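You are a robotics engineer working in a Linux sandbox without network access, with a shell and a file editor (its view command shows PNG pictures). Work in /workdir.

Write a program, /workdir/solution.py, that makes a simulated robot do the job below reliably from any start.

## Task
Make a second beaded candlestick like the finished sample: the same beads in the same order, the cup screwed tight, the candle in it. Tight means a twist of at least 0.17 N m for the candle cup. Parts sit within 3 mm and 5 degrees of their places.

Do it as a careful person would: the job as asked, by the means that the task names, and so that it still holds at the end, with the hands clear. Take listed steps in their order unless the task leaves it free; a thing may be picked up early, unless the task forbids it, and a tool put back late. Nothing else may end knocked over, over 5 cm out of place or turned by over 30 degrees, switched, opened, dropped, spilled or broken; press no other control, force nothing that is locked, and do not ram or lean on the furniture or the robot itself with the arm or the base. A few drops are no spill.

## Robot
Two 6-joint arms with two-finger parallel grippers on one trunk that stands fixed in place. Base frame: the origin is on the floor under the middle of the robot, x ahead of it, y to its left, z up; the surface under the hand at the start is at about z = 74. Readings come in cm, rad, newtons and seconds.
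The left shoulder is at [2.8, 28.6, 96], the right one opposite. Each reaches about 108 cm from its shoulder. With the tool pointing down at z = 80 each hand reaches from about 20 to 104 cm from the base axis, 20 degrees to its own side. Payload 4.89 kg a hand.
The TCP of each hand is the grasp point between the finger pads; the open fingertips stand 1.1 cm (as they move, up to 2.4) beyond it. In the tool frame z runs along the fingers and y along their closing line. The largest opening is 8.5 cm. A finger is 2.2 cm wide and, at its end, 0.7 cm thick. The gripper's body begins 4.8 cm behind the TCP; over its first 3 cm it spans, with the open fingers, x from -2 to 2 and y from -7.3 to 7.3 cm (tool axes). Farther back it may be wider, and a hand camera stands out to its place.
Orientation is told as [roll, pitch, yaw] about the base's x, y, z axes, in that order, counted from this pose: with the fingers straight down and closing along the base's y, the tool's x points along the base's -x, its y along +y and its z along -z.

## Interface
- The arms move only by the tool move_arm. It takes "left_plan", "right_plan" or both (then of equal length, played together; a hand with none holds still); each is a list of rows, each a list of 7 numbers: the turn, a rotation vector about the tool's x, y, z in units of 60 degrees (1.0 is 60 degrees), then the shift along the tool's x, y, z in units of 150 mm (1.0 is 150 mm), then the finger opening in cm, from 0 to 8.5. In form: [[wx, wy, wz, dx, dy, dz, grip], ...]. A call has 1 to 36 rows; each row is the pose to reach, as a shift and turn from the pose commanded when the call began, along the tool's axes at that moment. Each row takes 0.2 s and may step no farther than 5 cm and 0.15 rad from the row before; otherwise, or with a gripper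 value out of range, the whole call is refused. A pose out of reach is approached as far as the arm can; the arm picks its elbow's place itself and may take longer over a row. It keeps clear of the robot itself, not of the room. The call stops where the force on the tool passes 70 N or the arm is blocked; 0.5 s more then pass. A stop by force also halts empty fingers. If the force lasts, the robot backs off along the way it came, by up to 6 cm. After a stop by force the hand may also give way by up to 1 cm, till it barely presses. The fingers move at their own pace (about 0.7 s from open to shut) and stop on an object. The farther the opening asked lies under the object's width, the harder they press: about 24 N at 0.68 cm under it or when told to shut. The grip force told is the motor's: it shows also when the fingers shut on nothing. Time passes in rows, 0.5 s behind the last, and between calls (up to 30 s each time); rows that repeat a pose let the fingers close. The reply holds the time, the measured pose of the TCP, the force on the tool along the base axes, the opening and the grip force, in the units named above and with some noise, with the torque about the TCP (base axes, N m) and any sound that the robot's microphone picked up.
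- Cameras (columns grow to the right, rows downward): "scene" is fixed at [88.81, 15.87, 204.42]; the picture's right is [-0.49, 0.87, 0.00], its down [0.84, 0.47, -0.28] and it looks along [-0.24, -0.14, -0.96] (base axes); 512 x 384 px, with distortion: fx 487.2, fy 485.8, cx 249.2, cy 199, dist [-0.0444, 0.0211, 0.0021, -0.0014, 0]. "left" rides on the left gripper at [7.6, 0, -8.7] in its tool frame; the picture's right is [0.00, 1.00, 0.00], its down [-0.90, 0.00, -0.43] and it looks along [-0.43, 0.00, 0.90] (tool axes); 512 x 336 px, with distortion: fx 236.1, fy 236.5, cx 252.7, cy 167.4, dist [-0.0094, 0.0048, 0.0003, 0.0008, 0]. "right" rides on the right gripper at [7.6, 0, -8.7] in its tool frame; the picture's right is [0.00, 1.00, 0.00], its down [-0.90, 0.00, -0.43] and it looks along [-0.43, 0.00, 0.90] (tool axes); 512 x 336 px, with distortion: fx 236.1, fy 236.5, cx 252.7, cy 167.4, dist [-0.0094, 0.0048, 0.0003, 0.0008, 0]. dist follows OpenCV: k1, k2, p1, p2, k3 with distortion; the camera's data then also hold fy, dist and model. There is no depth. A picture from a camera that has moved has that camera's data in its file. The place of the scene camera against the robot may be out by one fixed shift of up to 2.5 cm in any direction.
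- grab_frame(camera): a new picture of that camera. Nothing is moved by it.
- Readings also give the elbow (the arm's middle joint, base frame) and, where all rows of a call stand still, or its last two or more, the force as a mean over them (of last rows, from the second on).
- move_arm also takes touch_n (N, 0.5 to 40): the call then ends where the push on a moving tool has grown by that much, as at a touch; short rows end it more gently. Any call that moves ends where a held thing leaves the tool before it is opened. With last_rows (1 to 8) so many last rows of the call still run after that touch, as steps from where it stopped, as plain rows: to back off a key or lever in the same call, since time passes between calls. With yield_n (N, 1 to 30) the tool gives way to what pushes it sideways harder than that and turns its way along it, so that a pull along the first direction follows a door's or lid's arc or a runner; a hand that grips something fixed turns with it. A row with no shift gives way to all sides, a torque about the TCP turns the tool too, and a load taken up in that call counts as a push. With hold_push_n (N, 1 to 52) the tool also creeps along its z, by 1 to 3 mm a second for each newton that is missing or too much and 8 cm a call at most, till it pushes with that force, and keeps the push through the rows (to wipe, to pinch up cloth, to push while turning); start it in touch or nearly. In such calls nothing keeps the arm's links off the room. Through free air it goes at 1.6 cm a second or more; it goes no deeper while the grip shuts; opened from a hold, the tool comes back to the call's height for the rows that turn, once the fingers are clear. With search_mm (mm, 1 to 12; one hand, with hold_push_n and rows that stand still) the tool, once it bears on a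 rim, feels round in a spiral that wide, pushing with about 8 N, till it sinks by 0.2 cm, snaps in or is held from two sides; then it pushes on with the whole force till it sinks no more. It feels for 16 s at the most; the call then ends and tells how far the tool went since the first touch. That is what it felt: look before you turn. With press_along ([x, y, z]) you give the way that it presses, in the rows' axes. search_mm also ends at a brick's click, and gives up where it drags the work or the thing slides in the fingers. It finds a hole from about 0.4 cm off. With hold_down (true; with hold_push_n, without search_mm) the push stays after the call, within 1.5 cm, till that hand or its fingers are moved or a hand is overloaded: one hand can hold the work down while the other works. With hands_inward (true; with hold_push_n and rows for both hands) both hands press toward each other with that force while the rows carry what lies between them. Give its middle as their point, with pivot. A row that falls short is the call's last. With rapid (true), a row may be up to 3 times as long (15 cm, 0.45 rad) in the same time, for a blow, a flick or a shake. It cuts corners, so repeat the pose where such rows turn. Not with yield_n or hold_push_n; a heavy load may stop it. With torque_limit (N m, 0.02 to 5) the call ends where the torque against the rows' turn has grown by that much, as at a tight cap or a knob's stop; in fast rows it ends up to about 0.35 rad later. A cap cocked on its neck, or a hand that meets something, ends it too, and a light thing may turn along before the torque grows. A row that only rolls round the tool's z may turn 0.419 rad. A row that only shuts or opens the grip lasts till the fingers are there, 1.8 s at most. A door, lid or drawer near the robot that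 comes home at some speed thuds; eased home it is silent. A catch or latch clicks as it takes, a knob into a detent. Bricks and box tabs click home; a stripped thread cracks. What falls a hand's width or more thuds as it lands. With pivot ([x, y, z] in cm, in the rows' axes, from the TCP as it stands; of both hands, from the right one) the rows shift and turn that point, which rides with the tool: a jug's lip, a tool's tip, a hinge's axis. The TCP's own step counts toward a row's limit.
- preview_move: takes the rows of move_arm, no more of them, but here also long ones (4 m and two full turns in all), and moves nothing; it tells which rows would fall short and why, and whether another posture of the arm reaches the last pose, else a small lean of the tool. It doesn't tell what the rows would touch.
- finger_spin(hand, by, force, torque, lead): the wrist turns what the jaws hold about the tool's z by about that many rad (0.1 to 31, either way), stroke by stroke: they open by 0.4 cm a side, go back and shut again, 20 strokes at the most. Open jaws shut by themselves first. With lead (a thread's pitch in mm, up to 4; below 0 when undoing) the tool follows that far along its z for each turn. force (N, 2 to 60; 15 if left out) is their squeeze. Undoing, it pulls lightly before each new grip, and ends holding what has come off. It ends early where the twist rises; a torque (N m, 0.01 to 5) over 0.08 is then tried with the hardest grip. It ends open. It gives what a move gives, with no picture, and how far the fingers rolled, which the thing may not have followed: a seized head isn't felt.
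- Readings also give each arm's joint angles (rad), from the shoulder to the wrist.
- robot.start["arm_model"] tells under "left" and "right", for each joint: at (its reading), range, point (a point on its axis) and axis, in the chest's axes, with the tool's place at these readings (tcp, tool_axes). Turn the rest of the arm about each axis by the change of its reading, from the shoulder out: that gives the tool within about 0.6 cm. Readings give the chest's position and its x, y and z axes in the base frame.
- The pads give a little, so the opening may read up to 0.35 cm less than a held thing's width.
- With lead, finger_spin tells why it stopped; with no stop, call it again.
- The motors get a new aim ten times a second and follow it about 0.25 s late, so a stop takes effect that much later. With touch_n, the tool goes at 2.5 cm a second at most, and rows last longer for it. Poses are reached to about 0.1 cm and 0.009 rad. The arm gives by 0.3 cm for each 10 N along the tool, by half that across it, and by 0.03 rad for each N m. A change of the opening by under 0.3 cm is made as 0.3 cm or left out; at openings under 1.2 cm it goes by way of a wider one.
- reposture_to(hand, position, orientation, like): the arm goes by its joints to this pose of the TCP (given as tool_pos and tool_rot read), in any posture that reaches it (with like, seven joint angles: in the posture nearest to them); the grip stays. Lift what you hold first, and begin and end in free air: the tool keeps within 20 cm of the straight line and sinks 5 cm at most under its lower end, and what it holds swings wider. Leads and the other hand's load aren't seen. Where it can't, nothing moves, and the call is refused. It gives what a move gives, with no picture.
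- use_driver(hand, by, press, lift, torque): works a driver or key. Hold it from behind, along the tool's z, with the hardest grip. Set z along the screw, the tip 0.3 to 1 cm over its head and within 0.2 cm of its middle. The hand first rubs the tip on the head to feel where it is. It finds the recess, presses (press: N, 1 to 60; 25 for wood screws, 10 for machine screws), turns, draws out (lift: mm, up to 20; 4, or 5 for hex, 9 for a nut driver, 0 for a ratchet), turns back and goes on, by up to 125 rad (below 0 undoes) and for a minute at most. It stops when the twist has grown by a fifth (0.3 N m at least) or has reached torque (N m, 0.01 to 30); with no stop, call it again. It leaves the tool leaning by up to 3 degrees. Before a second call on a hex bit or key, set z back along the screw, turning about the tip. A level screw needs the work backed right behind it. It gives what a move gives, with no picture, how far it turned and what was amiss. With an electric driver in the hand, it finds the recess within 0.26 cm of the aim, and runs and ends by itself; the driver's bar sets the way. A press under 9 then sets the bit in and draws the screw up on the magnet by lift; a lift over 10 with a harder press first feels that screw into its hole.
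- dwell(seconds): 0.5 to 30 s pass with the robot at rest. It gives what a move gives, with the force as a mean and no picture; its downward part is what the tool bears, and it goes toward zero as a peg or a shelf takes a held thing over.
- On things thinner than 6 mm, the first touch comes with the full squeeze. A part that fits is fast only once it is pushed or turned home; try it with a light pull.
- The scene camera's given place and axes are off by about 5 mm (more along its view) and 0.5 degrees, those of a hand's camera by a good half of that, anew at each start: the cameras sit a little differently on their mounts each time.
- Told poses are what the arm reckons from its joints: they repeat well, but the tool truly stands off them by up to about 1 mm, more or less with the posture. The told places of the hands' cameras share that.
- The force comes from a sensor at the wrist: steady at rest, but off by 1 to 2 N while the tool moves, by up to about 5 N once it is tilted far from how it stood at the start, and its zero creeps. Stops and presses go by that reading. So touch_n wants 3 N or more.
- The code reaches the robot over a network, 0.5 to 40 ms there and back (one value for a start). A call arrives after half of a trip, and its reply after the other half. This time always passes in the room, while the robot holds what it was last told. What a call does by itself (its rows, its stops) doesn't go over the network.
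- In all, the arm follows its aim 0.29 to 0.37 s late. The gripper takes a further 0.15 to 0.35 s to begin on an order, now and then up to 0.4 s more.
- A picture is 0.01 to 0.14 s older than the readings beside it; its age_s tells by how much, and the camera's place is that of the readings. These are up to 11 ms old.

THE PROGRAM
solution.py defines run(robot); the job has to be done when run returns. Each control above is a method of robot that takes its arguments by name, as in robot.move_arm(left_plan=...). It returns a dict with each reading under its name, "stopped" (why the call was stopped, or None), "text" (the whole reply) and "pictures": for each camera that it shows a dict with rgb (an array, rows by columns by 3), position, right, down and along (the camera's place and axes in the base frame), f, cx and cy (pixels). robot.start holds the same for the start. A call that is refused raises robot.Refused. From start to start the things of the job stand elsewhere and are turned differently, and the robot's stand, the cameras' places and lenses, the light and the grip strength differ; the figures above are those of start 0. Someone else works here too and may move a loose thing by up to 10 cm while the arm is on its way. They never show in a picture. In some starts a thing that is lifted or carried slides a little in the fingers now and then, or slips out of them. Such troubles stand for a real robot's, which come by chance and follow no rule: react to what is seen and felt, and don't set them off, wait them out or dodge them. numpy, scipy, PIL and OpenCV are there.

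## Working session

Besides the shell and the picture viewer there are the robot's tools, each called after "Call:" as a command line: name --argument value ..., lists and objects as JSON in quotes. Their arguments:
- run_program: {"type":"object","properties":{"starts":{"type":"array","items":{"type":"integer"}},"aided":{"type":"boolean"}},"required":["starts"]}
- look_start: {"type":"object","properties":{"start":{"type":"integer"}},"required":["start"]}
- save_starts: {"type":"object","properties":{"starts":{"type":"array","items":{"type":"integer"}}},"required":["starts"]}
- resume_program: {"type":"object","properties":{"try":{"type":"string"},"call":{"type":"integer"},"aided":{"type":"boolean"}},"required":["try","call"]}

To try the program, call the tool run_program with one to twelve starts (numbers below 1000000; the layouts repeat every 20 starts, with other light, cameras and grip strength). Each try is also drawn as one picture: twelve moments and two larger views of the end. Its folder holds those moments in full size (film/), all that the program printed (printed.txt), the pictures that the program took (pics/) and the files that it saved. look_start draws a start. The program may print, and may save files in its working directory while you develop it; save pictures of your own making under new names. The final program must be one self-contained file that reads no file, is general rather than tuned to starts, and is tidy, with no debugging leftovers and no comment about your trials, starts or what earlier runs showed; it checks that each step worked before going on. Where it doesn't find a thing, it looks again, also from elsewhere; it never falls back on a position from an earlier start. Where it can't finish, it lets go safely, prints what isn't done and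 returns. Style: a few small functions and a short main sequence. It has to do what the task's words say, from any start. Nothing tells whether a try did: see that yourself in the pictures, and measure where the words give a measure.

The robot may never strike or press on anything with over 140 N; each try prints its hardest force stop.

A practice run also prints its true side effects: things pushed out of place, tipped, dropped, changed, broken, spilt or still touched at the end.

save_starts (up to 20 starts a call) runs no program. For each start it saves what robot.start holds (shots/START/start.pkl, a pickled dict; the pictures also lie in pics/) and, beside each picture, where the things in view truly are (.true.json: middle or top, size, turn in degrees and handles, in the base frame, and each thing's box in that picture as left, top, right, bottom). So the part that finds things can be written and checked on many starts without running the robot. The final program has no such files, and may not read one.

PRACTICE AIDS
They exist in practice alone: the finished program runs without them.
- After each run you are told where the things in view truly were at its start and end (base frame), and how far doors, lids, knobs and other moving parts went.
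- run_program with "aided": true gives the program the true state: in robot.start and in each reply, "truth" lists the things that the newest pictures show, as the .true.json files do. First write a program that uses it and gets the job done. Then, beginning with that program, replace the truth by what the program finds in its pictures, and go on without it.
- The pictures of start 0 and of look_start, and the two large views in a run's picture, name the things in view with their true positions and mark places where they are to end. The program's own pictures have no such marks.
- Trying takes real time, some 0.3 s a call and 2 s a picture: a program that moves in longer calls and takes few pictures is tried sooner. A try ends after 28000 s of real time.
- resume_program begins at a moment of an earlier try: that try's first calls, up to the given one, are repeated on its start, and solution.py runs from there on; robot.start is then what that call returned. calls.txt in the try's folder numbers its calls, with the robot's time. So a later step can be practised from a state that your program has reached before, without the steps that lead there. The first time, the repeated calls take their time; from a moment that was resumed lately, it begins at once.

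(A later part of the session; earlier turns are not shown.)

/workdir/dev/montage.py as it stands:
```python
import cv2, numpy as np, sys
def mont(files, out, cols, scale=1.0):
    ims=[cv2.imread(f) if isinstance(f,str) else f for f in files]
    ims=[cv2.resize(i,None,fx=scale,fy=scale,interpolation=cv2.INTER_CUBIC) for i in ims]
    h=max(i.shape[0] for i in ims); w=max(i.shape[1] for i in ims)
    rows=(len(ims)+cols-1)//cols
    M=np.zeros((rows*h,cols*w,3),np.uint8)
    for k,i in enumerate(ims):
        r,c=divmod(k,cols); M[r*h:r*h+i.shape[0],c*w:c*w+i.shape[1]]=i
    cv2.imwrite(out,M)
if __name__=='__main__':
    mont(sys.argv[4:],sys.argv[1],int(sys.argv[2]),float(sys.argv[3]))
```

View /workdir/view/a.png

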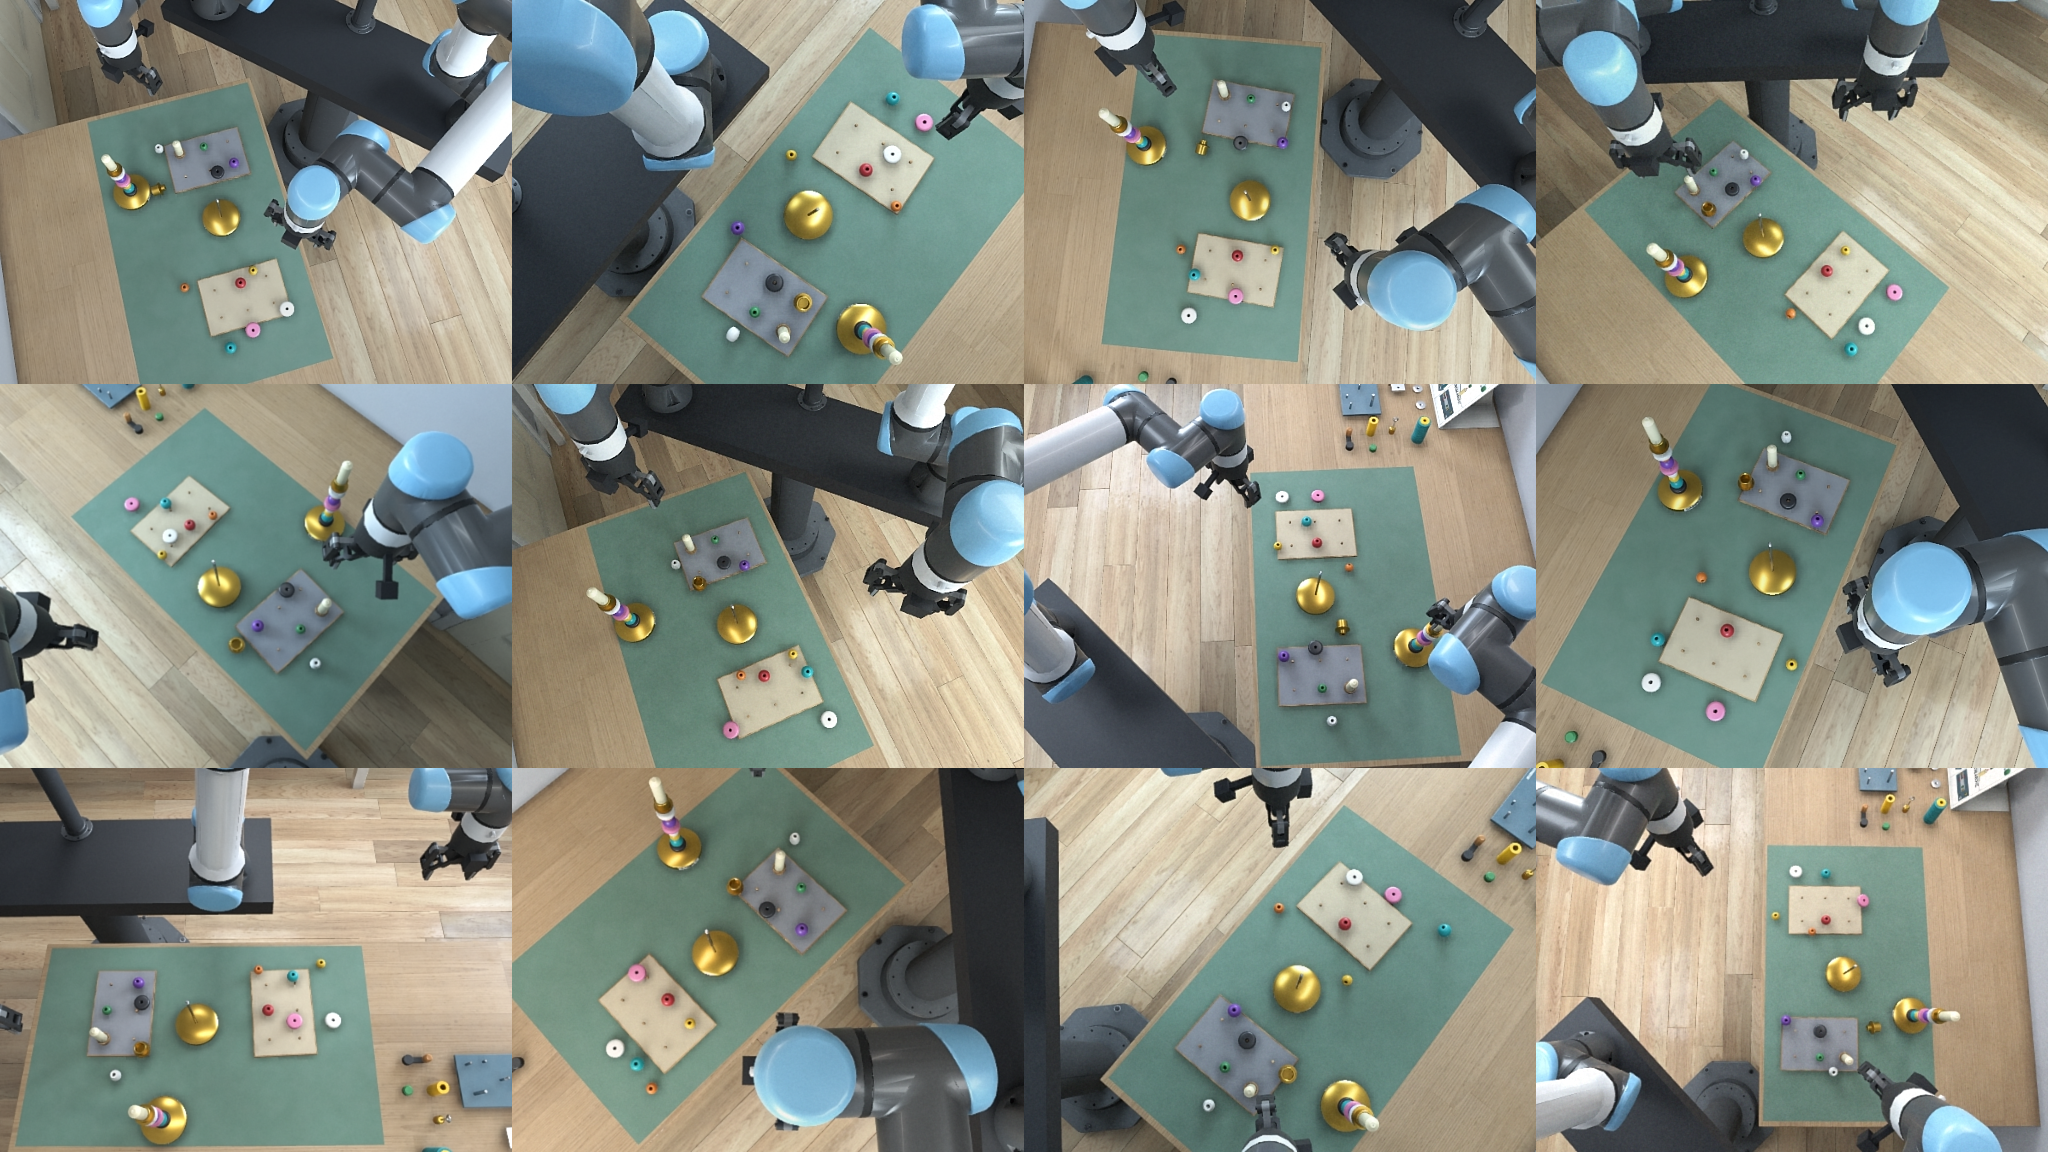

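View /workdir/view/b.png

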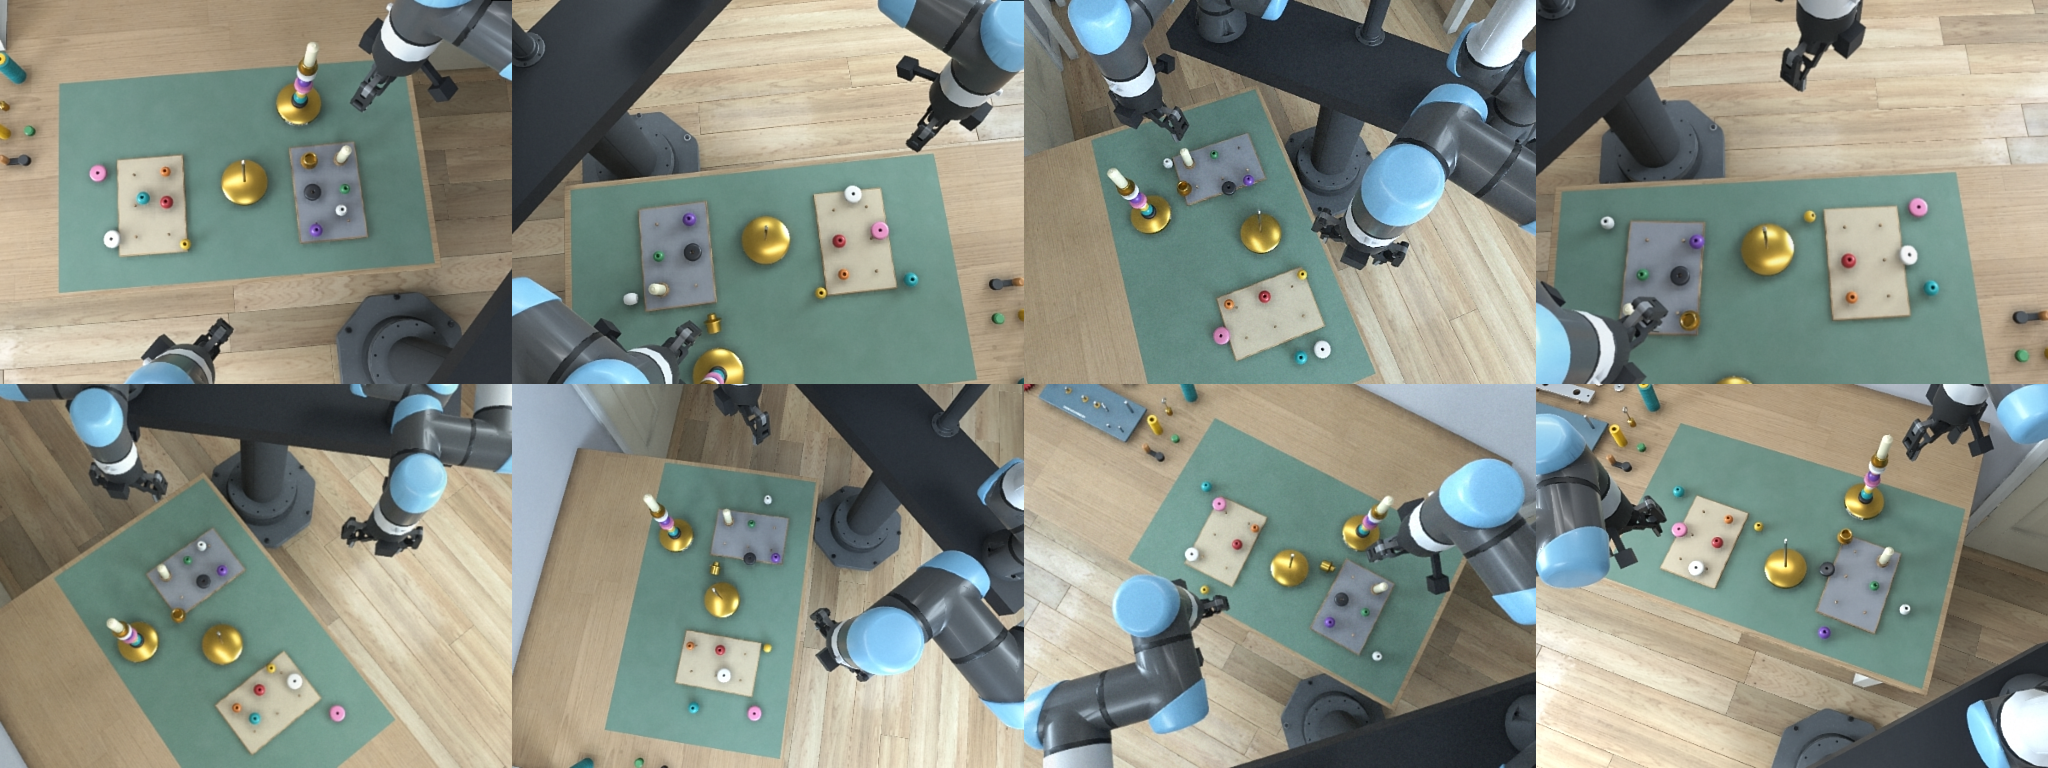

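```bash
cd /workdir; python3 - <<'E'
import json,pickle,cv2,numpy as np,sys
sys.path.insert(0,'dev')
from montage import mont
names=None
crops=[]
ALL={}
for s in range(20):
    T={}
    for c in ['scene','left','right']:
        for t in json.load(open(f'shots/{s}/pics/000_{c}.true.json'))['things']:
            T[t['name']]=t
            if t['name'].startswith('finished') and c=='right':
                im=cv2.imread(f'shots/{s}/pics/000_{c}.png'); b=t['box']
                cx=(b[0]+b[2])//2; cy=(b[1]+b[3])//2
                im=cv2.copyMakeBorder(im,100,100,100,100,0)
                crops.append(im[cy+100-90:cy+100+90,cx+100-70:cx+100+70])
    ALL[s]=T
mont(crops,'view/a.png',6,2.4)
names=sorted(set(n for T in ALL.values() for n in T))
for n in names:
    print(n)
    print('   ', ' | '.join(f"{s}:{ALL[s][n]['centre']} t{ALL[s][n]['tilt']}" if n in ALL[s] else f'{s}:-' for s in range(20)))
E
```

```text
bare candlestick foot
    0:[63.4, -6.4, 83.3] t0 | 1:[41.9, 37.0, 83.3] t0 | 2:[64.5, -1.2, 83.3] t0 | 3:[67.2, -1.1, 83.3] t0 | 4:[60.7, 19.0, 83.3] t0 | 5:[63.3, 6.3, 83.3] t0 | 6:[60.9, 0.9, 83.3] t0 | 7:[62.5, -1.8, 83.3] t0 | 8:[47.4, 36.1, 83.3] t0 | 9:[70.1, 7.0, 83.3] t0 | 10:[68.3, 11.4, 83.3] t0 | 11:[72.0, 9.8, 83.3] t0 | 12:[73.4, -0.5, 83.3] t0 | 13:[60.5, 1.0, 83.3] t0 | 14:[58.9, -4.0, 83.3] t0 | 15:[63.0, -8.8, 83.3] t0 | 16:[75.9, -1.2, 83.3] t0 | 17:[79.2, 2.9, 83.3] t0 | 18:[62.3, 5.1, 83.3] t0 | 19:[59.3, -8.8, 83.3] t0
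beige bead board
    0:[78.8, 9.5, 74.6] t0 | 1:[45.0, 55.7, 74.6] t0 | 2:[78.4, 9.8, 74.6] t0 | 3:[78.8, 16.6, 74.6] t0 | 4:- | 5:[75.3, 20.1, 74.6] t0 | 6:[75.3, 13.1, 74.6] t0 | 7:[78.4, 9.4, 74.6] t0 | 8:- | 9:[82.4, 20.1, 74.6] t0 | 10:[83.1, 27.0, 74.6] t0 | 11:- | 12:[85.9, 16.6, 74.6] t0 | 13:[75.3, 13.1, 74.6] t0 | 14:[75.3, 6.0, 74.6] t0 | 15:[78.8, 2.5, 74.6] t0 | 16:- | 17:[90.4, 16.9, 74.6] t0 | 18:[74.9, 19.7, 74.6] t0 | 19:[75.1, 6.2, 74.6] t0
black disc bead
    0:[52.6, -14.0, 75.2] t0 | 1:[45.4, 21.6, 75.2] t0 | 2:[56.8, -14.3, 75.0] t16 | 3:[53.7, -9.2, 75.2] t0 | 4:[59.5, 2.8, 75.2] t0 | 5:[49.3, -3.8, 75.2] t0 | 6:[50.2, -8.3, 75.2] t0 | 7:[53.1, -16.2, 75.2] t0 | 8:[42.0, 22.3, 75.2] t0 | 9:[58.8, -3.2, 75.2] t0 | 10:[56.6, 1.5, 75.2] t0 | 11:[55.6, 3.1, 75.2] t0 | 12:[60.5, -8.5, 75.2] t0 | 13:[50.1, -10.8, 75.2] t0 | 14:[51.5, -16.8, 75.2] t0 | 15:[54.1, -23.9, 75.2] t0 | 16:[60.3, -8.7, 75.2] t0 | 17:[65.5, -2.1, 75.2] t0 | 18:[50.0, -5.8, 75.2] t0 | 19:[54.6, -18.0, 75.0] t15
candle
    0:[53.0, -26.2, 78.9] t0 | 1:[53.0, 15.1, 78.9] t0 | 2:[51.7, -27.0, 78.9] t0 | 3:[53.6, -19.3, 78.9] t0 | 4:[54.4, -5.3, 78.9] t0 | 5:[49.0, -13.8, 78.9] t0 | 6:[48.3, -21.4, 78.9] t0 | 7:[53.0, -26.2, 78.9] t0 | 8:[51.0, 13.9, 78.9] t0 | 9:[56.2, -13.5, 78.9] t0 | 10:[56.5, -8.6, 78.9] t0 | 11:[55.3, -7.0, 78.9] t0 | 12:[60.6, -18.6, 78.9] t0 | 13:[50.2, -20.8, 78.9] t0 | 14:[49.4, -29.8, 78.9] t0 | 15:[53.2, -33.9, 78.9] t0 | 16:[60.1, -18.7, 78.9] t0 | 17:[63.6, -15.6, 78.9] t0 | 18:[49.9, -15.9, 78.9] t0 | 19:[50.5, -31.3, 78.9] t0
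candle cup
    0:[65.0, -25.4, 75.8] t102 | 1:[52.4, 22.2, 76.4] t0 | 2:[65.1, -19.6, 75.8] t102 | 3:[59.6, -15.0, 76.4] t0 | 4:[46.4, 15.0, 75.8] t0 | 5:[57.5, -7.0, 76.4] t0 | 6:[58.7, -10.2, 75.8] t102 | 7:[60.5, -23.7, 76.4] t0 | 8:[53.8, 23.5, 76.4] t0 | 9:[66.1, -8.2, 76.4] t0 | 10:[64.3, -6.2, 76.4] t0 | 11:[67.0, -6.7, 75.8] t102 | 12:[65.6, -13.4, 76.4] t0 | 13:[62.9, -19.0, 75.8] t102 | 14:[56.7, -27.0, 76.4] t0 | 15:[61.5, -28.5, 76.4] t0 | 16:[70.3, -13.4, 76.4] t0 | 17:[75.3, -5.8, 75.8] t102 | 18:[59.5, -5.0, 75.8] t102 | 19:[60.0, -25.6, 76.4] t0
crank handle
    0:- | 1:- | 2:- | 3:- | 4:- | 5:- | 6:- | 7:- | 8:[56.5, 87.9, 75.9] t0 | 9:- | 10:- | 11:- | 12:- | 13:- | 14:- | 15:- | 16:- | 17:- | 18:- | 19:-
finished sample candlestick
    0:[69.2, -31.8, 88.0] t0 | 1:[65.3, 25.7, 88.0] t0 | 2:[75.8, -29.5, 88.0] t0 | 3:[76.3, -19.9, 88.0] t0 | 4:[77.3, -7.8, 88.0] t0 | 5:[73.0, -18.1, 88.0] t0 | 6:[67.3, -27.1, 88.0] t0 | 7:[75.0, -28.2, 88.0] t0 | 8:[69.5, 29.5, 88.0] t0 | 9:[79.4, -18.2, 88.0] t0 | 10:[75.6, -13.9, 88.0] t0 | 11:[77.3, -12.2, 88.0] t0 | 12:[76.1, -22.8, 88.0] t0 | 13:[70.2, -26.1, 88.0] t0 | 14:[66.1, -31.7, 88.0] t0 | 15:[77.9, -34.1, 88.0] t0 | 16:[78.3, -22.5, 88.0] t0 | 17:[78.9, -21.5, 88.0] t0 | 18:[66.2, -16.8, 88.0] t0 | 19:[67.3, -35.4, 88.0] t0
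grey bead board
    0:[50.6, -18.8, 75.0] t0 | 1:[45.7, 18.0, 75.0] t0 | 2:[50.1, -19.3, 75.0] t0 | 3:[51.1, -11.8, 75.0] t0 | 4:[52.6, 2.3, 75.0] t0 | 5:[46.7, -6.3, 75.0] t0 | 6:[46.0, -13.8, 75.0] t0 | 7:[50.6, -18.7, 75.0] t0 | 8:[44.0, 17.5, 75.0] t0 | 9:[53.6, -6.0, 75.0] t0 | 10:[54.1, -1.1, 75.0] t0 | 11:[53.0, 0.6, 75.0] t0 | 12:[58.0, -11.1, 75.0] t0 | 13:[47.6, -13.4, 75.0] t0 | 14:[47.0, -22.3, 75.0] t0 | 15:[51.4, -26.2, 75.0] t0 | 16:[57.7, -11.2, 75.0] t0 | 17:[61.2, -8.1, 75.0] t0 | 18:[47.5, -8.4, 75.0] t0 | 19:[48.4, -23.7, 75.0] t0
pink disc bead
    0:[85.0, 15.6, 75.0] t14 | 1:[48.7, 68.6, 74.6] t0 | 2:[82.3, 14.7, 75.2] t0 | 3:[81.8, 30.0, 74.6] t0 | 4:[83.9, 42.0, 74.6] t0 | 5:[87.1, 15.1, 75.0] t16 | 6:[84.7, 20.3, 74.6] t0 | 7:[83.6, 21.1, 74.6] t0 | 8:[47.0, 59.6, 75.2] t0 | 9:[87.0, 11.7, 75.2] t0 | 10:[92.5, 30.6, 74.6] t0 | 11:[92.3, 21.1, 75.2] t22 | 12:[99.9, 19.1, 74.6] t0 | 13:[78.2, 17.9, 75.2] t0 | 14:[84.7, -1.8, 75.0] t14 | 15:[79.8, 18.0, 74.6] t0 | 16:[88.7, 29.4, 74.6] t0 | 17:[90.2, 33.8, 74.6] t0 | 18:[85.2, 18.7, 75.2] t0 | 19:[80.2, 11.0, 75.2] t0
purple round bead
    0:[48.2, -11.3, 75.8] t0 | 1:[32.3, 25.4, 75.2] t0 | 2:[48.6, -7.3, 75.8] t0 | 3:[51.6, -3.0, 75.8] t0 | 4:[50.7, 10.0, 75.8] t0 | 5:[48.1, 1.7, 75.8] t0 | 6:[43.0, -3.9, 75.8] t0 | 7:[49.0, -9.1, 75.8] t0 | 8:[37.0, 21.1, 75.8] t0 | 9:[51.1, 1.5, 75.8] t0 | 10:[54.5, 8.0, 75.8] t0 | 11:[50.9, 12.0, 75.8] t0 | 12:[54.6, -2.4, 75.8] t0 | 13:[45.1, -5.9, 75.8] t0 | 14:[47.5, -13.0, 75.8] t0 | 15:[51.9, -17.0, 75.8] t0 | 16:[56.9, -4.3, 75.8] t0 | 17:[59.3, 2.3, 75.8] t0 | 18:[45.1, -0.9, 75.8] t0 | 19:[40.8, -10.1, 75.2] t180
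red round bead
    0:[76.3, 7.0, 75.8] t0 | 1:[45.3, 52.1, 75.8] t0 | 2:[75.7, 7.4, 75.8] t0 | 3:[76.3, 14.1, 75.8] t0 | 4:- | 5:[72.8, 17.6, 75.8] t0 | 6:[72.8, 10.5, 75.8] t0 | 7:[75.9, 6.8, 75.8] t0 | 8:- | 9:[79.8, 17.6, 75.8] t0 | 10:[80.4, 24.6, 75.8] t0 | 11:- | 12:[83.4, 14.1, 75.8] t0 | 13:[72.8, 10.5, 75.8] t0 | 14:[72.8, 3.4, 75.8] t0 | 15:[76.3, -0.1, 75.8] t0 | 16:- | 17:[87.8, 14.4, 75.8] t0 | 18:[72.5, 17.0, 75.8] t0 | 19:[72.5, 3.7, 75.8] t0
small green bead
    0:[48.0, -21.3, 75.5] t0 | 1:[46.1, 14.4, 75.5] t0 | 2:[47.3, -21.6, 75.5] t0 | 3:[48.6, -14.3, 75.5] t0 | 4:[49.8, 0.0, 75.5] t0 | 5:[44.1, -8.8, 75.5] t0 | 6:[43.4, -16.3, 75.5] t0 | 7:[48.0, -21.3, 75.5] t0 | 8:[44.0, 13.9, 75.5] t0 | 9:[51.1, -8.6, 75.5] t0 | 10:[51.5, -3.6, 75.5] t0 | 11:[50.4, -1.9, 75.5] t0 | 12:[55.5, -13.7, 75.5] t0 | 13:[45.1, -16.0, 75.5] t0 | 14:[44.5, -24.8, 75.5] t0 | 15:[48.6, -28.6, 75.5] t0 | 16:[55.2, -13.8, 75.5] t0 | 17:[58.6, -10.7, 75.5] t0 | 18:[44.9, -10.9, 75.5] t0 | 19:[45.7, -26.2, 75.5] t0
small orange bead
    0:[84.4, -5.3, 74.9] t180 | 1:[55.0, 50.2, 75.5] t0 | 2:[85.6, -2.9, 74.9] t0 | 3:[85.8, 5.0, 75.1] t62 | 4:[79.8, 20.8, 75.5] t0 | 5:[74.7, 12.4, 75.5] t0 | 6:[73.3, -0.6, 75.1] t136 | 7:[77.2, -6.4, 75.1] t81 | 8:[33.6, 51.1, 75.5] t0 | 9:[82.4, 36.1, 74.9] t180 | 10:[66.3, 30.0, 74.9] t0 | 11:[74.5, 25.1, 75.5] t0 | 12:[88.3, 9.1, 75.5] t0 | 13:[77.7, 5.6, 75.5] t0 | 14:[77.8, -3.4, 75.5] t0 | 15:[81.2, -5.0, 75.5] t0 | 16:[90.9, 4.8, 75.5] t0 | 17:[93.9, 8.4, 75.5] t0 | 18:[75.6, 11.1, 75.5] t0 | 19:[77.3, -1.4, 75.5] t0
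small yellow bead
    0:[71.8, 8.2, 75.5] t0 | 1:[31.1, 44.6, 74.9] t0 | 2:[67.7, 12.3, 75.5] t0 | 3:[71.4, 19.0, 75.5] t0 | 4:[69.2, 33.1, 75.5] t0 | 5:[65.1, 22.1, 75.5] t0 | 6:[64.9, 17.9, 75.5] t0 | 7:[66.1, 18.1, 74.9] t180 | 8:[31.7, 67.1, 74.9] t180 | 9:[74.9, 22.5, 75.5] t0 | 10:[79.3, 12.1, 75.1] t136 | 11:[70.2, 36.1, 74.9] t180 | 12:[74.1, 18.2, 75.5] t0 | 13:[76.4, -0.4, 74.9] t0 | 14:[64.3, 9.4, 75.5] t0 | 15:[64.8, 1.7, 75.1] t136 | 16:[80.2, 11.8, 75.5] t0 | 17:[76.8, 21.8, 75.1] t81 | 18:[63.0, 28.9, 74.9] t180 | 19:[72.4, -7.5, 74.9] t180
teal round bead
    0:[91.7, 12.8, 75.2] t0 | 1:[40.2, 68.2, 75.2] t0 | 2:[86.7, 4.2, 75.8] t0 | 3:[94.1, 18.2, 75.2] t0 | 4:[83.4, 32.9, 75.8] t0 | 5:[67.9, 26.9, 75.8] t0 | 6:[75.8, 17.0, 75.8] t0 | 7:[90.0, 3.0, 75.2] t0 | 8:[35.5, 59.7, 75.8] t0 | 9:[85.6, 31.2, 75.2] t0 | 10:[102.5, 21.0, 75.4] t40 | 11:[90.4, 34.9, 75.2] t0 | 12:[87.9, 16.7, 75.8] t0 | 13:[89.4, 13.6, 75.2] t0 | 14:[81.4, 16.4, 75.2] t0 | 15:[91.5, 6.5, 75.2] t0 | 16:[92.8, 9.5, 75.8] t0 | 17:[102.6, 22.7, 75.2] t0 | 18:[91.4, 20.8, 75.2] t0 | 19:[90.6, 7.2, 75.2] t180
white barrel bead
    0:[54.7, -32.1, 75.3] t0 | 1:[45.5, 8.1, 75.2] t90 | 2:[41.7, -14.0, 75.9] t0 | 3:[43.6, -6.2, 75.9] t0 | 4:[41.8, -3.0, 75.3] t0 | 5:[54.8, -15.6, 75.3] t0 | 6:[39.0, -23.3, 75.3] t0 | 7:[47.2, -32.0, 75.3] t0 | 8:[59.7, 17.7, 75.3] t180 | 9:[52.5, -20.9, 75.3] t0 | 10:[47.6, -11.0, 75.3] t0 | 11:[50.3, -7.3, 75.9] t0 | 12:[53.2, -9.4, 75.9] t0 | 13:[46.5, -26.2, 75.2] t90 | 14:[51.8, -35.0, 75.3] t0 | 15:[35.8, -26.2, 75.3] t0 | 16:[50.9, -10.7, 75.9] t0 | 17:[49.9, -14.1, 75.3] t180 | 18:[32.9, -10.4, 75.3] t0 | 19:[37.4, -30.0, 75.3] t180
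white disc bead
    0:[76.2, 20.7, 75.2] t0 | 1:[47.6, 58.4, 75.2] t0 | 2:[94.3, 11.0, 74.6] t0 | 3:[89.3, 22.4, 74.6] t0 | 4:[74.3, 31.5, 75.2] t0 | 5:[76.1, 35.6, 74.6] t0 | 6:[77.5, 27.6, 74.6] t0 | 7:[94.0, 10.9, 74.6] t0 | 8:[46.7, 69.1, 74.6] t0 | 9:[90.7, 28.0, 74.6] t0 | 10:[84.1, 35.4, 75.2] t0 | 11:[84.5, 41.9, 74.6] t0 | 12:[87.1, 27.8, 75.0] t14 | 13:[68.9, 20.7, 75.2] t0 | 14:[77.9, 20.3, 74.6] t0 | 15:[84.3, 8.7, 75.0] t17 | 16:[82.5, 18.0, 75.2] t0 | 17:[90.9, 20.6, 75.2] t0 | 18:[73.5, 29.7, 75.2] t0 | 19:[68.7, 11.0, 75.2] t0
```

View /workdir/view/a.png

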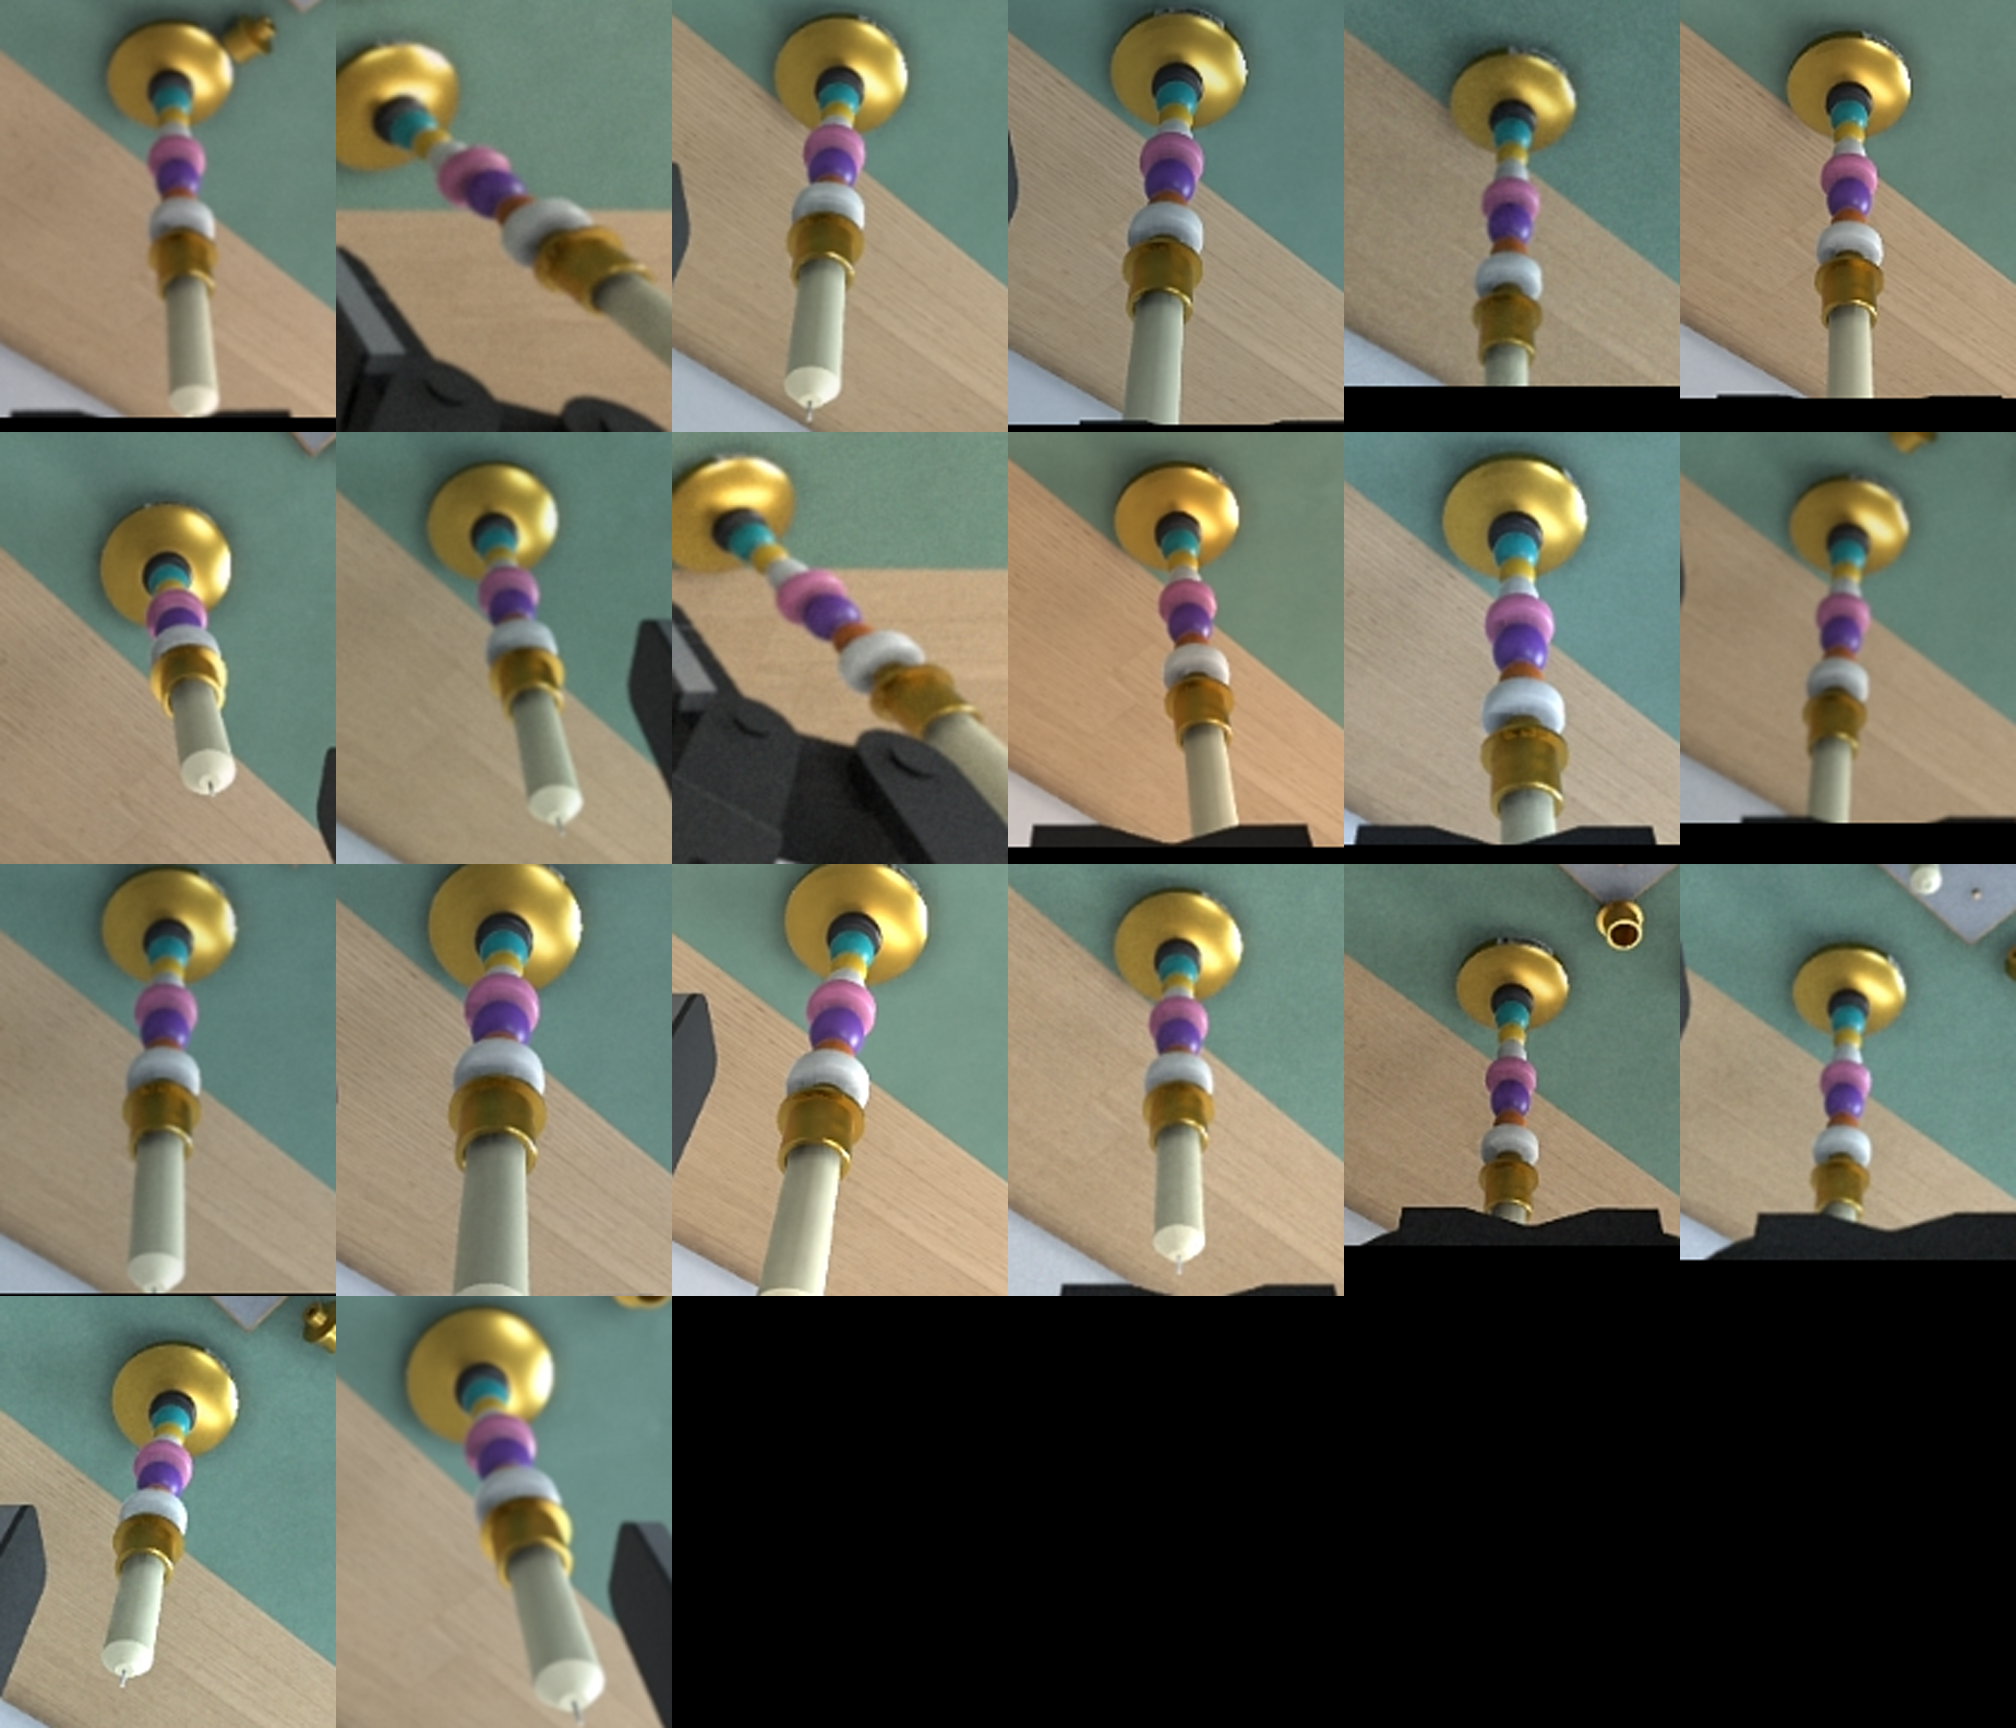

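```bash
cd /workdir; cat > dev/lib0.py <<'E'
import numpy as np, cv2, pickle, time
from scipy.spatial.transform import Rotation as Rot
R0 = np.diag([-1.0, 1.0, -1.0])
def rv(v): return Rot.from_rotvec(v).as_matrix()
def ori(yaw=0, pitch=0):
    "yaw about z (deg); pitch>0 leans the fingers away from the camera side (camera goes low)"
    return rv([0,0,np.radians(yaw)]) @ rv([0,-np.radians(pitch),0]) @ R0
class Bot:
    def __init__(s, robot):
        s.r=robot; s.last=robot.start; s.grip={'left':8.5,'right':8.5}; s.log=[]
    def pose(s,h):
        return np.array(s.last[h+'_tool_pos'],float), Rot.from_euler('xyz',s.last[h+'_tool_rot']).as_matrix()@R0
    def rows(s,h,p,R,grip,step=4.0,turn=0.13,hold=0):
        p0,Ra=s.pose(h)
        R=Ra if R is None else R
        w=Rot.from_matrix(Ra.T@R).as_rotvec(); d=Ra.T@(np.array(p,float)-p0)
        n=int(max(1,np.ceil(np.linalg.norm(d)/step),np.ceil(np.linalg.norm(w)/turn)))
        rows=[[*(w*k/n/np.radians(60)),*(d*k/n/15),grip] for k in range(1,n+1)]
        return rows+[rows[-1]]*hold
    def go(s,h,p,R=None,grip=None,step=4.0,hold=0,**kw):
        if grip is not None: s.grip[h]=grip
        for _ in range(5):
            rows=s.rows(h,p,R,s.grip[h],step,hold=hold)
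            t=time.time()
            s.last=s.r.move_arm(**{h+'_plan':[[float(x) for x in r] for r in rows[:36]]},**kw)
            if s.last['stopped']: print('STOP',s.last['stopped'])
            if len(rows)<=36 or s.last['stopped']: break
        print('go',h,np.round(p,2),'->',s.last[h+'_tool_pos'],s.last[h+'_tool_rot'],'F',s.last[h+'_force'],'w',s.last[h+'_grip_width'],'t',s.last['clock'],'pics',list(s.last.get('pictures',{})),'%.1fs'%(time.time()-t))
        return s.last
    def snap(s,c,tag=''):
        r=s.r.grab_frame(camera=c); pic=r['pictures'][c]
        s.log.append(dict(tag=tag,cam=c,pic=dict(pic),truth=r.get('truth'),read={k:v for k,v in s.last.items() if k not in('pictures','truth','arm_model')}))
        return pic
    def save(s): pickle.dump(s.log,open('log.pkl','wb'))
E
cat dev/lib0.py > solution.py; cat >> solution.py <<'E'
def run(robot):
    b=Bot(robot)
    T={t['name']:t for t in robot.start['truth']}
    print(robot.start['truth'][0], [m for m in dir(robot) if not m.startswith('_')])
    C=lambda n: np.array(T[n]['centre'])
    h='right'
    r=b.go(h,[55,-20,108],ori(0,0)); print(r['text']); print(r.keys())
    rod=C('bare candlestick foot'); tip=rod+[0,0,9.3]
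    b.go('left',[64,25,108],ori(0,0))
    b.go(h,tip+[0,0,12],ori(0,0)); b.snap(h,'rod')
    b.go(h,tip+[0,0,0],ori(0,0)); b.snap(h,'rod')
    b.go(h,tip+[3,0,1],ori(0,40)); b.snap(h,'rod')
    b.go(h,tip+[0,0,14],ori(0,0))
    for n in ['black disc bead','purple round bead','white barrel bead']:
        c=C(n)
        b.go(h,[c[0],c[1],96],ori(0,0))
        b.go(h,c+[0,0,3.0 if 'white' not in n else 5],ori(0,0) if 'white' not in n else ori(90,0)); b.snap(h,n)
        b.go(h,[c[0],c[1],96])
    c=C('finished sample candlestick')
    b.go(h,c+[-10,0,8],ori(0,0))
    b.go(h,c+[-8,0,0],ori(0,35)); b.snap(h,'sample')
    b.go(h,c+[-8,0,8],ori(0,35)); b.snap(h,'sample')
    c=C('candle cup')
    b.go(h,c+[-6,2,14],ori(0,0)); b.snap(h,'cup')
    h='left'
    for n in ['small yellow bead','small orange bead','pink disc bead']:
        c=C(n)
        b.go(h,[c[0],c[1],100],ori(0,0))
        b.go(h,c+[0,0,3.0],ori(0,0)); b.snap(h,n)
        b.go(h,[c[0],c[1],100])
    b.save()
E
```

```text
(no output)
```

Call:
run_program --starts '[0]' --aided true

```text
start 0: the program ran to its end; ended at 50 s after 40 calls; force stops 0; side effects: none; picture: runs/002_start0/film.png
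truly, at the start (base frame, cm): bare candlestick foot middle [63.4, -6.4, 83.3], turned 100.0 degrees; black disc bead middle [52.6, -14.0, 75.2], turned 26.0 degrees; teal round bead middle [91.7, 12.8, 75.2], turned 23.0 degrees; small yellow bead middle [71.8, 8.2, 75.5], turned -50.0 degrees; white barrel bead middle [54.7, -32.1, 75.3], turned -136.0 degrees; pink disc bead middle [85.0, 15.6, 75.0], turned -110.0 degrees; purple round bead middle [48.2, -11.3, 75.8], turned 45.0 degrees; small orange bead middle [84.4, -5.3, 74.9], turned 149.0 degrees; white disc bead middle [76.2, 20.7, 75.2], turned -136.0 degrees; candle middle [53.0, -26.2, 78.9], turned 45.0 degrees; candle cup middle [65.0, -25.4, 75.8], turned -117.0 degrees; finished sample candlestick middle [69.2, -31.8, 88.0], turned -148.0 degrees; red round bead middle [76.3, 7.0, 75.8], turned 45.0 degrees; small green bead middle [48.0, -21.3, 75.5], turned 45.0 degrees; beige bead board middle [78.8, 9.5, 74.6], turned -135.0 degrees; grey bead board middle [50.6, -18.8, 75.0], turned -135.0 degrees
truly, at the end (base frame, cm): bare candlestick foot middle [63.4, -6.4, 83.3], turned 100.0 degrees; black disc bead middle [52.6, -14.0, 75.2], turned 26.0 degrees; teal round bead middle [91.7, 12.8, 75.2], turned 23.0 degrees; small yellow bead middle [71.8, 8.2, 75.5], turned -50.0 degrees; white barrel bead middle [49.4, -36.8, 75.3], turned -138.0 degrees; pink disc bead middle [85.0, 15.6, 75.0], turned -110.0 degrees; purple round bead middle [48.2, -11.3, 75.8], turned 45.0 degrees; small orange bead middle [84.4, -5.3, 74.9], turned 149.0 degrees; white disc bead middle [76.2, 20.7, 75.2], turned -136.0 degrees; candle middle [53.0, -26.2, 78.9], turned 45.0 degrees; candle cup middle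 [65.0, -25.4, 75.8], turned -117.0 degrees; finished sample candlestick middle [69.2, -31.8, 88.0], turned -148.0 degrees; small green bead middle [48.0, -21.3, 75.5], turned 45.0 degrees; grey bead board middle [50.6, -18.8, 75.0], turned -135.0 degrees; red round bead middle [76.3, 7.0, 75.8], turned 45.0 degrees; beige bead board middle [78.8, 9.5, 74.6], turned -135.0 degrees
  78.2] -> [52.5, -14.01, 78.2] [0.0, 0.003, 0.002] F [0.0, 0.3, 0.9] w 8.51 t 12.7 pics [] 2.7s
go right [ 52.6 -14.   96. ] -> [52.64, -14.03, 96.05] [0.0, 0.001, 0.002] F [0.1, 0.2, 0.1] w 8.51 t 14.6 pics [] 2.3s
go right [ 48.2 -11.3  96. ] -> [48.25, -11.2, 96.01] [0.0, 0.0, 0.002] F [0.2, 0.0, 0.5] w 8.51 t 15.6 pics [] 1.4s
go right [ 48.2 -11.3  78.8] -> [48.13, -11.31, 78.8] [0.0, 0.004, 0.002] F [0.1, 0.3, 1.1] w 8.51 t 17.2 pics [] 2.1s
go right [ 48.2 -11.3  96. ] -> [48.13, -11.36, 95.98] [0.002, 0.0, 0.002] F [-0.3, 0.3, 0.2] w 8.51 t 18.9 pics [] 2.2s
go right [ 54.7 -32.1  96. ] -> [54.6, -32.12, 96.03] [-0.002, 0.005, -0.007] F [0.1, 0.8, 0.7] w 8.51 t 20.7 pics [] 2.2s
go right [ 54.7 -32.1  80.3] -> [54.77, -32.11, 80.27] [0.0, -0.003, 1.572] F [0.2, 0.6, 0.6] w 8.51 t 24.0 pics [] 4.9s
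go right [ 54.7 -32.1  96. ] -> [54.61, -32.04, 96.04] [-0.003, -0.003, 1.569] F [0.0, 0.3, -0.4] w 8.51 t 25.4 pics [] 2.1s
go right [ 59.2 -31.8  96. ] -> [59.3, -31.75, 95.99] [-0.002, 0.004, 0.002] F [-0.8, 0.6, 0.4] w 8.51 t 28.7 pics [] 4.1s
go right [ 61.2 -31.8  88. ] -> [61.19, -31.77, 88.03] [-0.005, -0.615, 0.003] F [0.5, -0.2, -0.6] w 8.51 t 30.3 pics [] 2.1s
go right [ 61.2 -31.8  96. ] -> [61.19, -31.93, 95.96] [0.005, -0.609, -0.002] F [0.6, -0.7, -0.6] w 8.51 t 31.4 pics [] 1.5s
go right [ 59.  -23.4  89.8] -> [59.02, -23.31, 89.82] [-0.005, -0.002, -0.002] F [0.0, 0.3, 0.6] w 8.51 t 33.0 pics [] 2.0s
go left [ 71.8   8.2 100. ] -> [71.79, 8.17, 99.95] [0.001, 0.002, 0.0] F [0.0, -0.2, 0.7] w 8.51 t 34.9 pics [] 2.4s
go left [71.8  8.2 78.5] -> [71.87, 8.25, 78.53] [0.0, 0.002, 0.0] F [-0.1, 0.0, 0.1] w 8.51 t 36.7 pics [] 2.5s
go left [ 71.8   8.2 100. ] -> [71.67, 8.18, 100.02] [0.0, 0.0, 0.0] F [0.2, -0.1, -0.3] w 8.51 t 38.6 pics [] 2.4s
go left [ 84.4  -5.3 100. ] -> [81.79, -2.52, 99.92] [-0.005, -0.005, 0.0] F [0.2, 0.3, 0.2] w 8.51 t 40.3 pics [] 2.2s
go left [84.4 -5.3 77.9] -> [84.36, -5.29, 77.88] [0.002, -0.003, 0.0] F [-0.1, 0.1, 0.1] w 8.51 t 42.2 pics [] 2.3s
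go left [ 84.4  -5.3 100. ] -> [84.28, -5.22, 86.55] [0.002, -0.005, 0.0] F [0.3, -0.1, -0.6] w 8.51 t 43.4 pics [] 1.7s
go left [ 85.   15.6 100. ] -> [85.03, 15.68, 99.95] [-0.007, 0.0, 0.0] F [0.2, 0.0, -0.3] w 8.51 t 45.6 pics [] 2.5s
go left [85.  15.6 78. ] -> [85.0, 15.63, 77.99] [0.007, 0.002, 0.0] F [0.3, -0.3, 0.6] w 8.51 t 47.8 pics [] 2.6s
go left [ 85.   15.6 100. ] -> [84.97, 15.73, 99.98] [0.007, 0.002, 0.0] F [0.1, 0.1, -0.2] w 8.51 t 49.6 pics [] 2.2s
```

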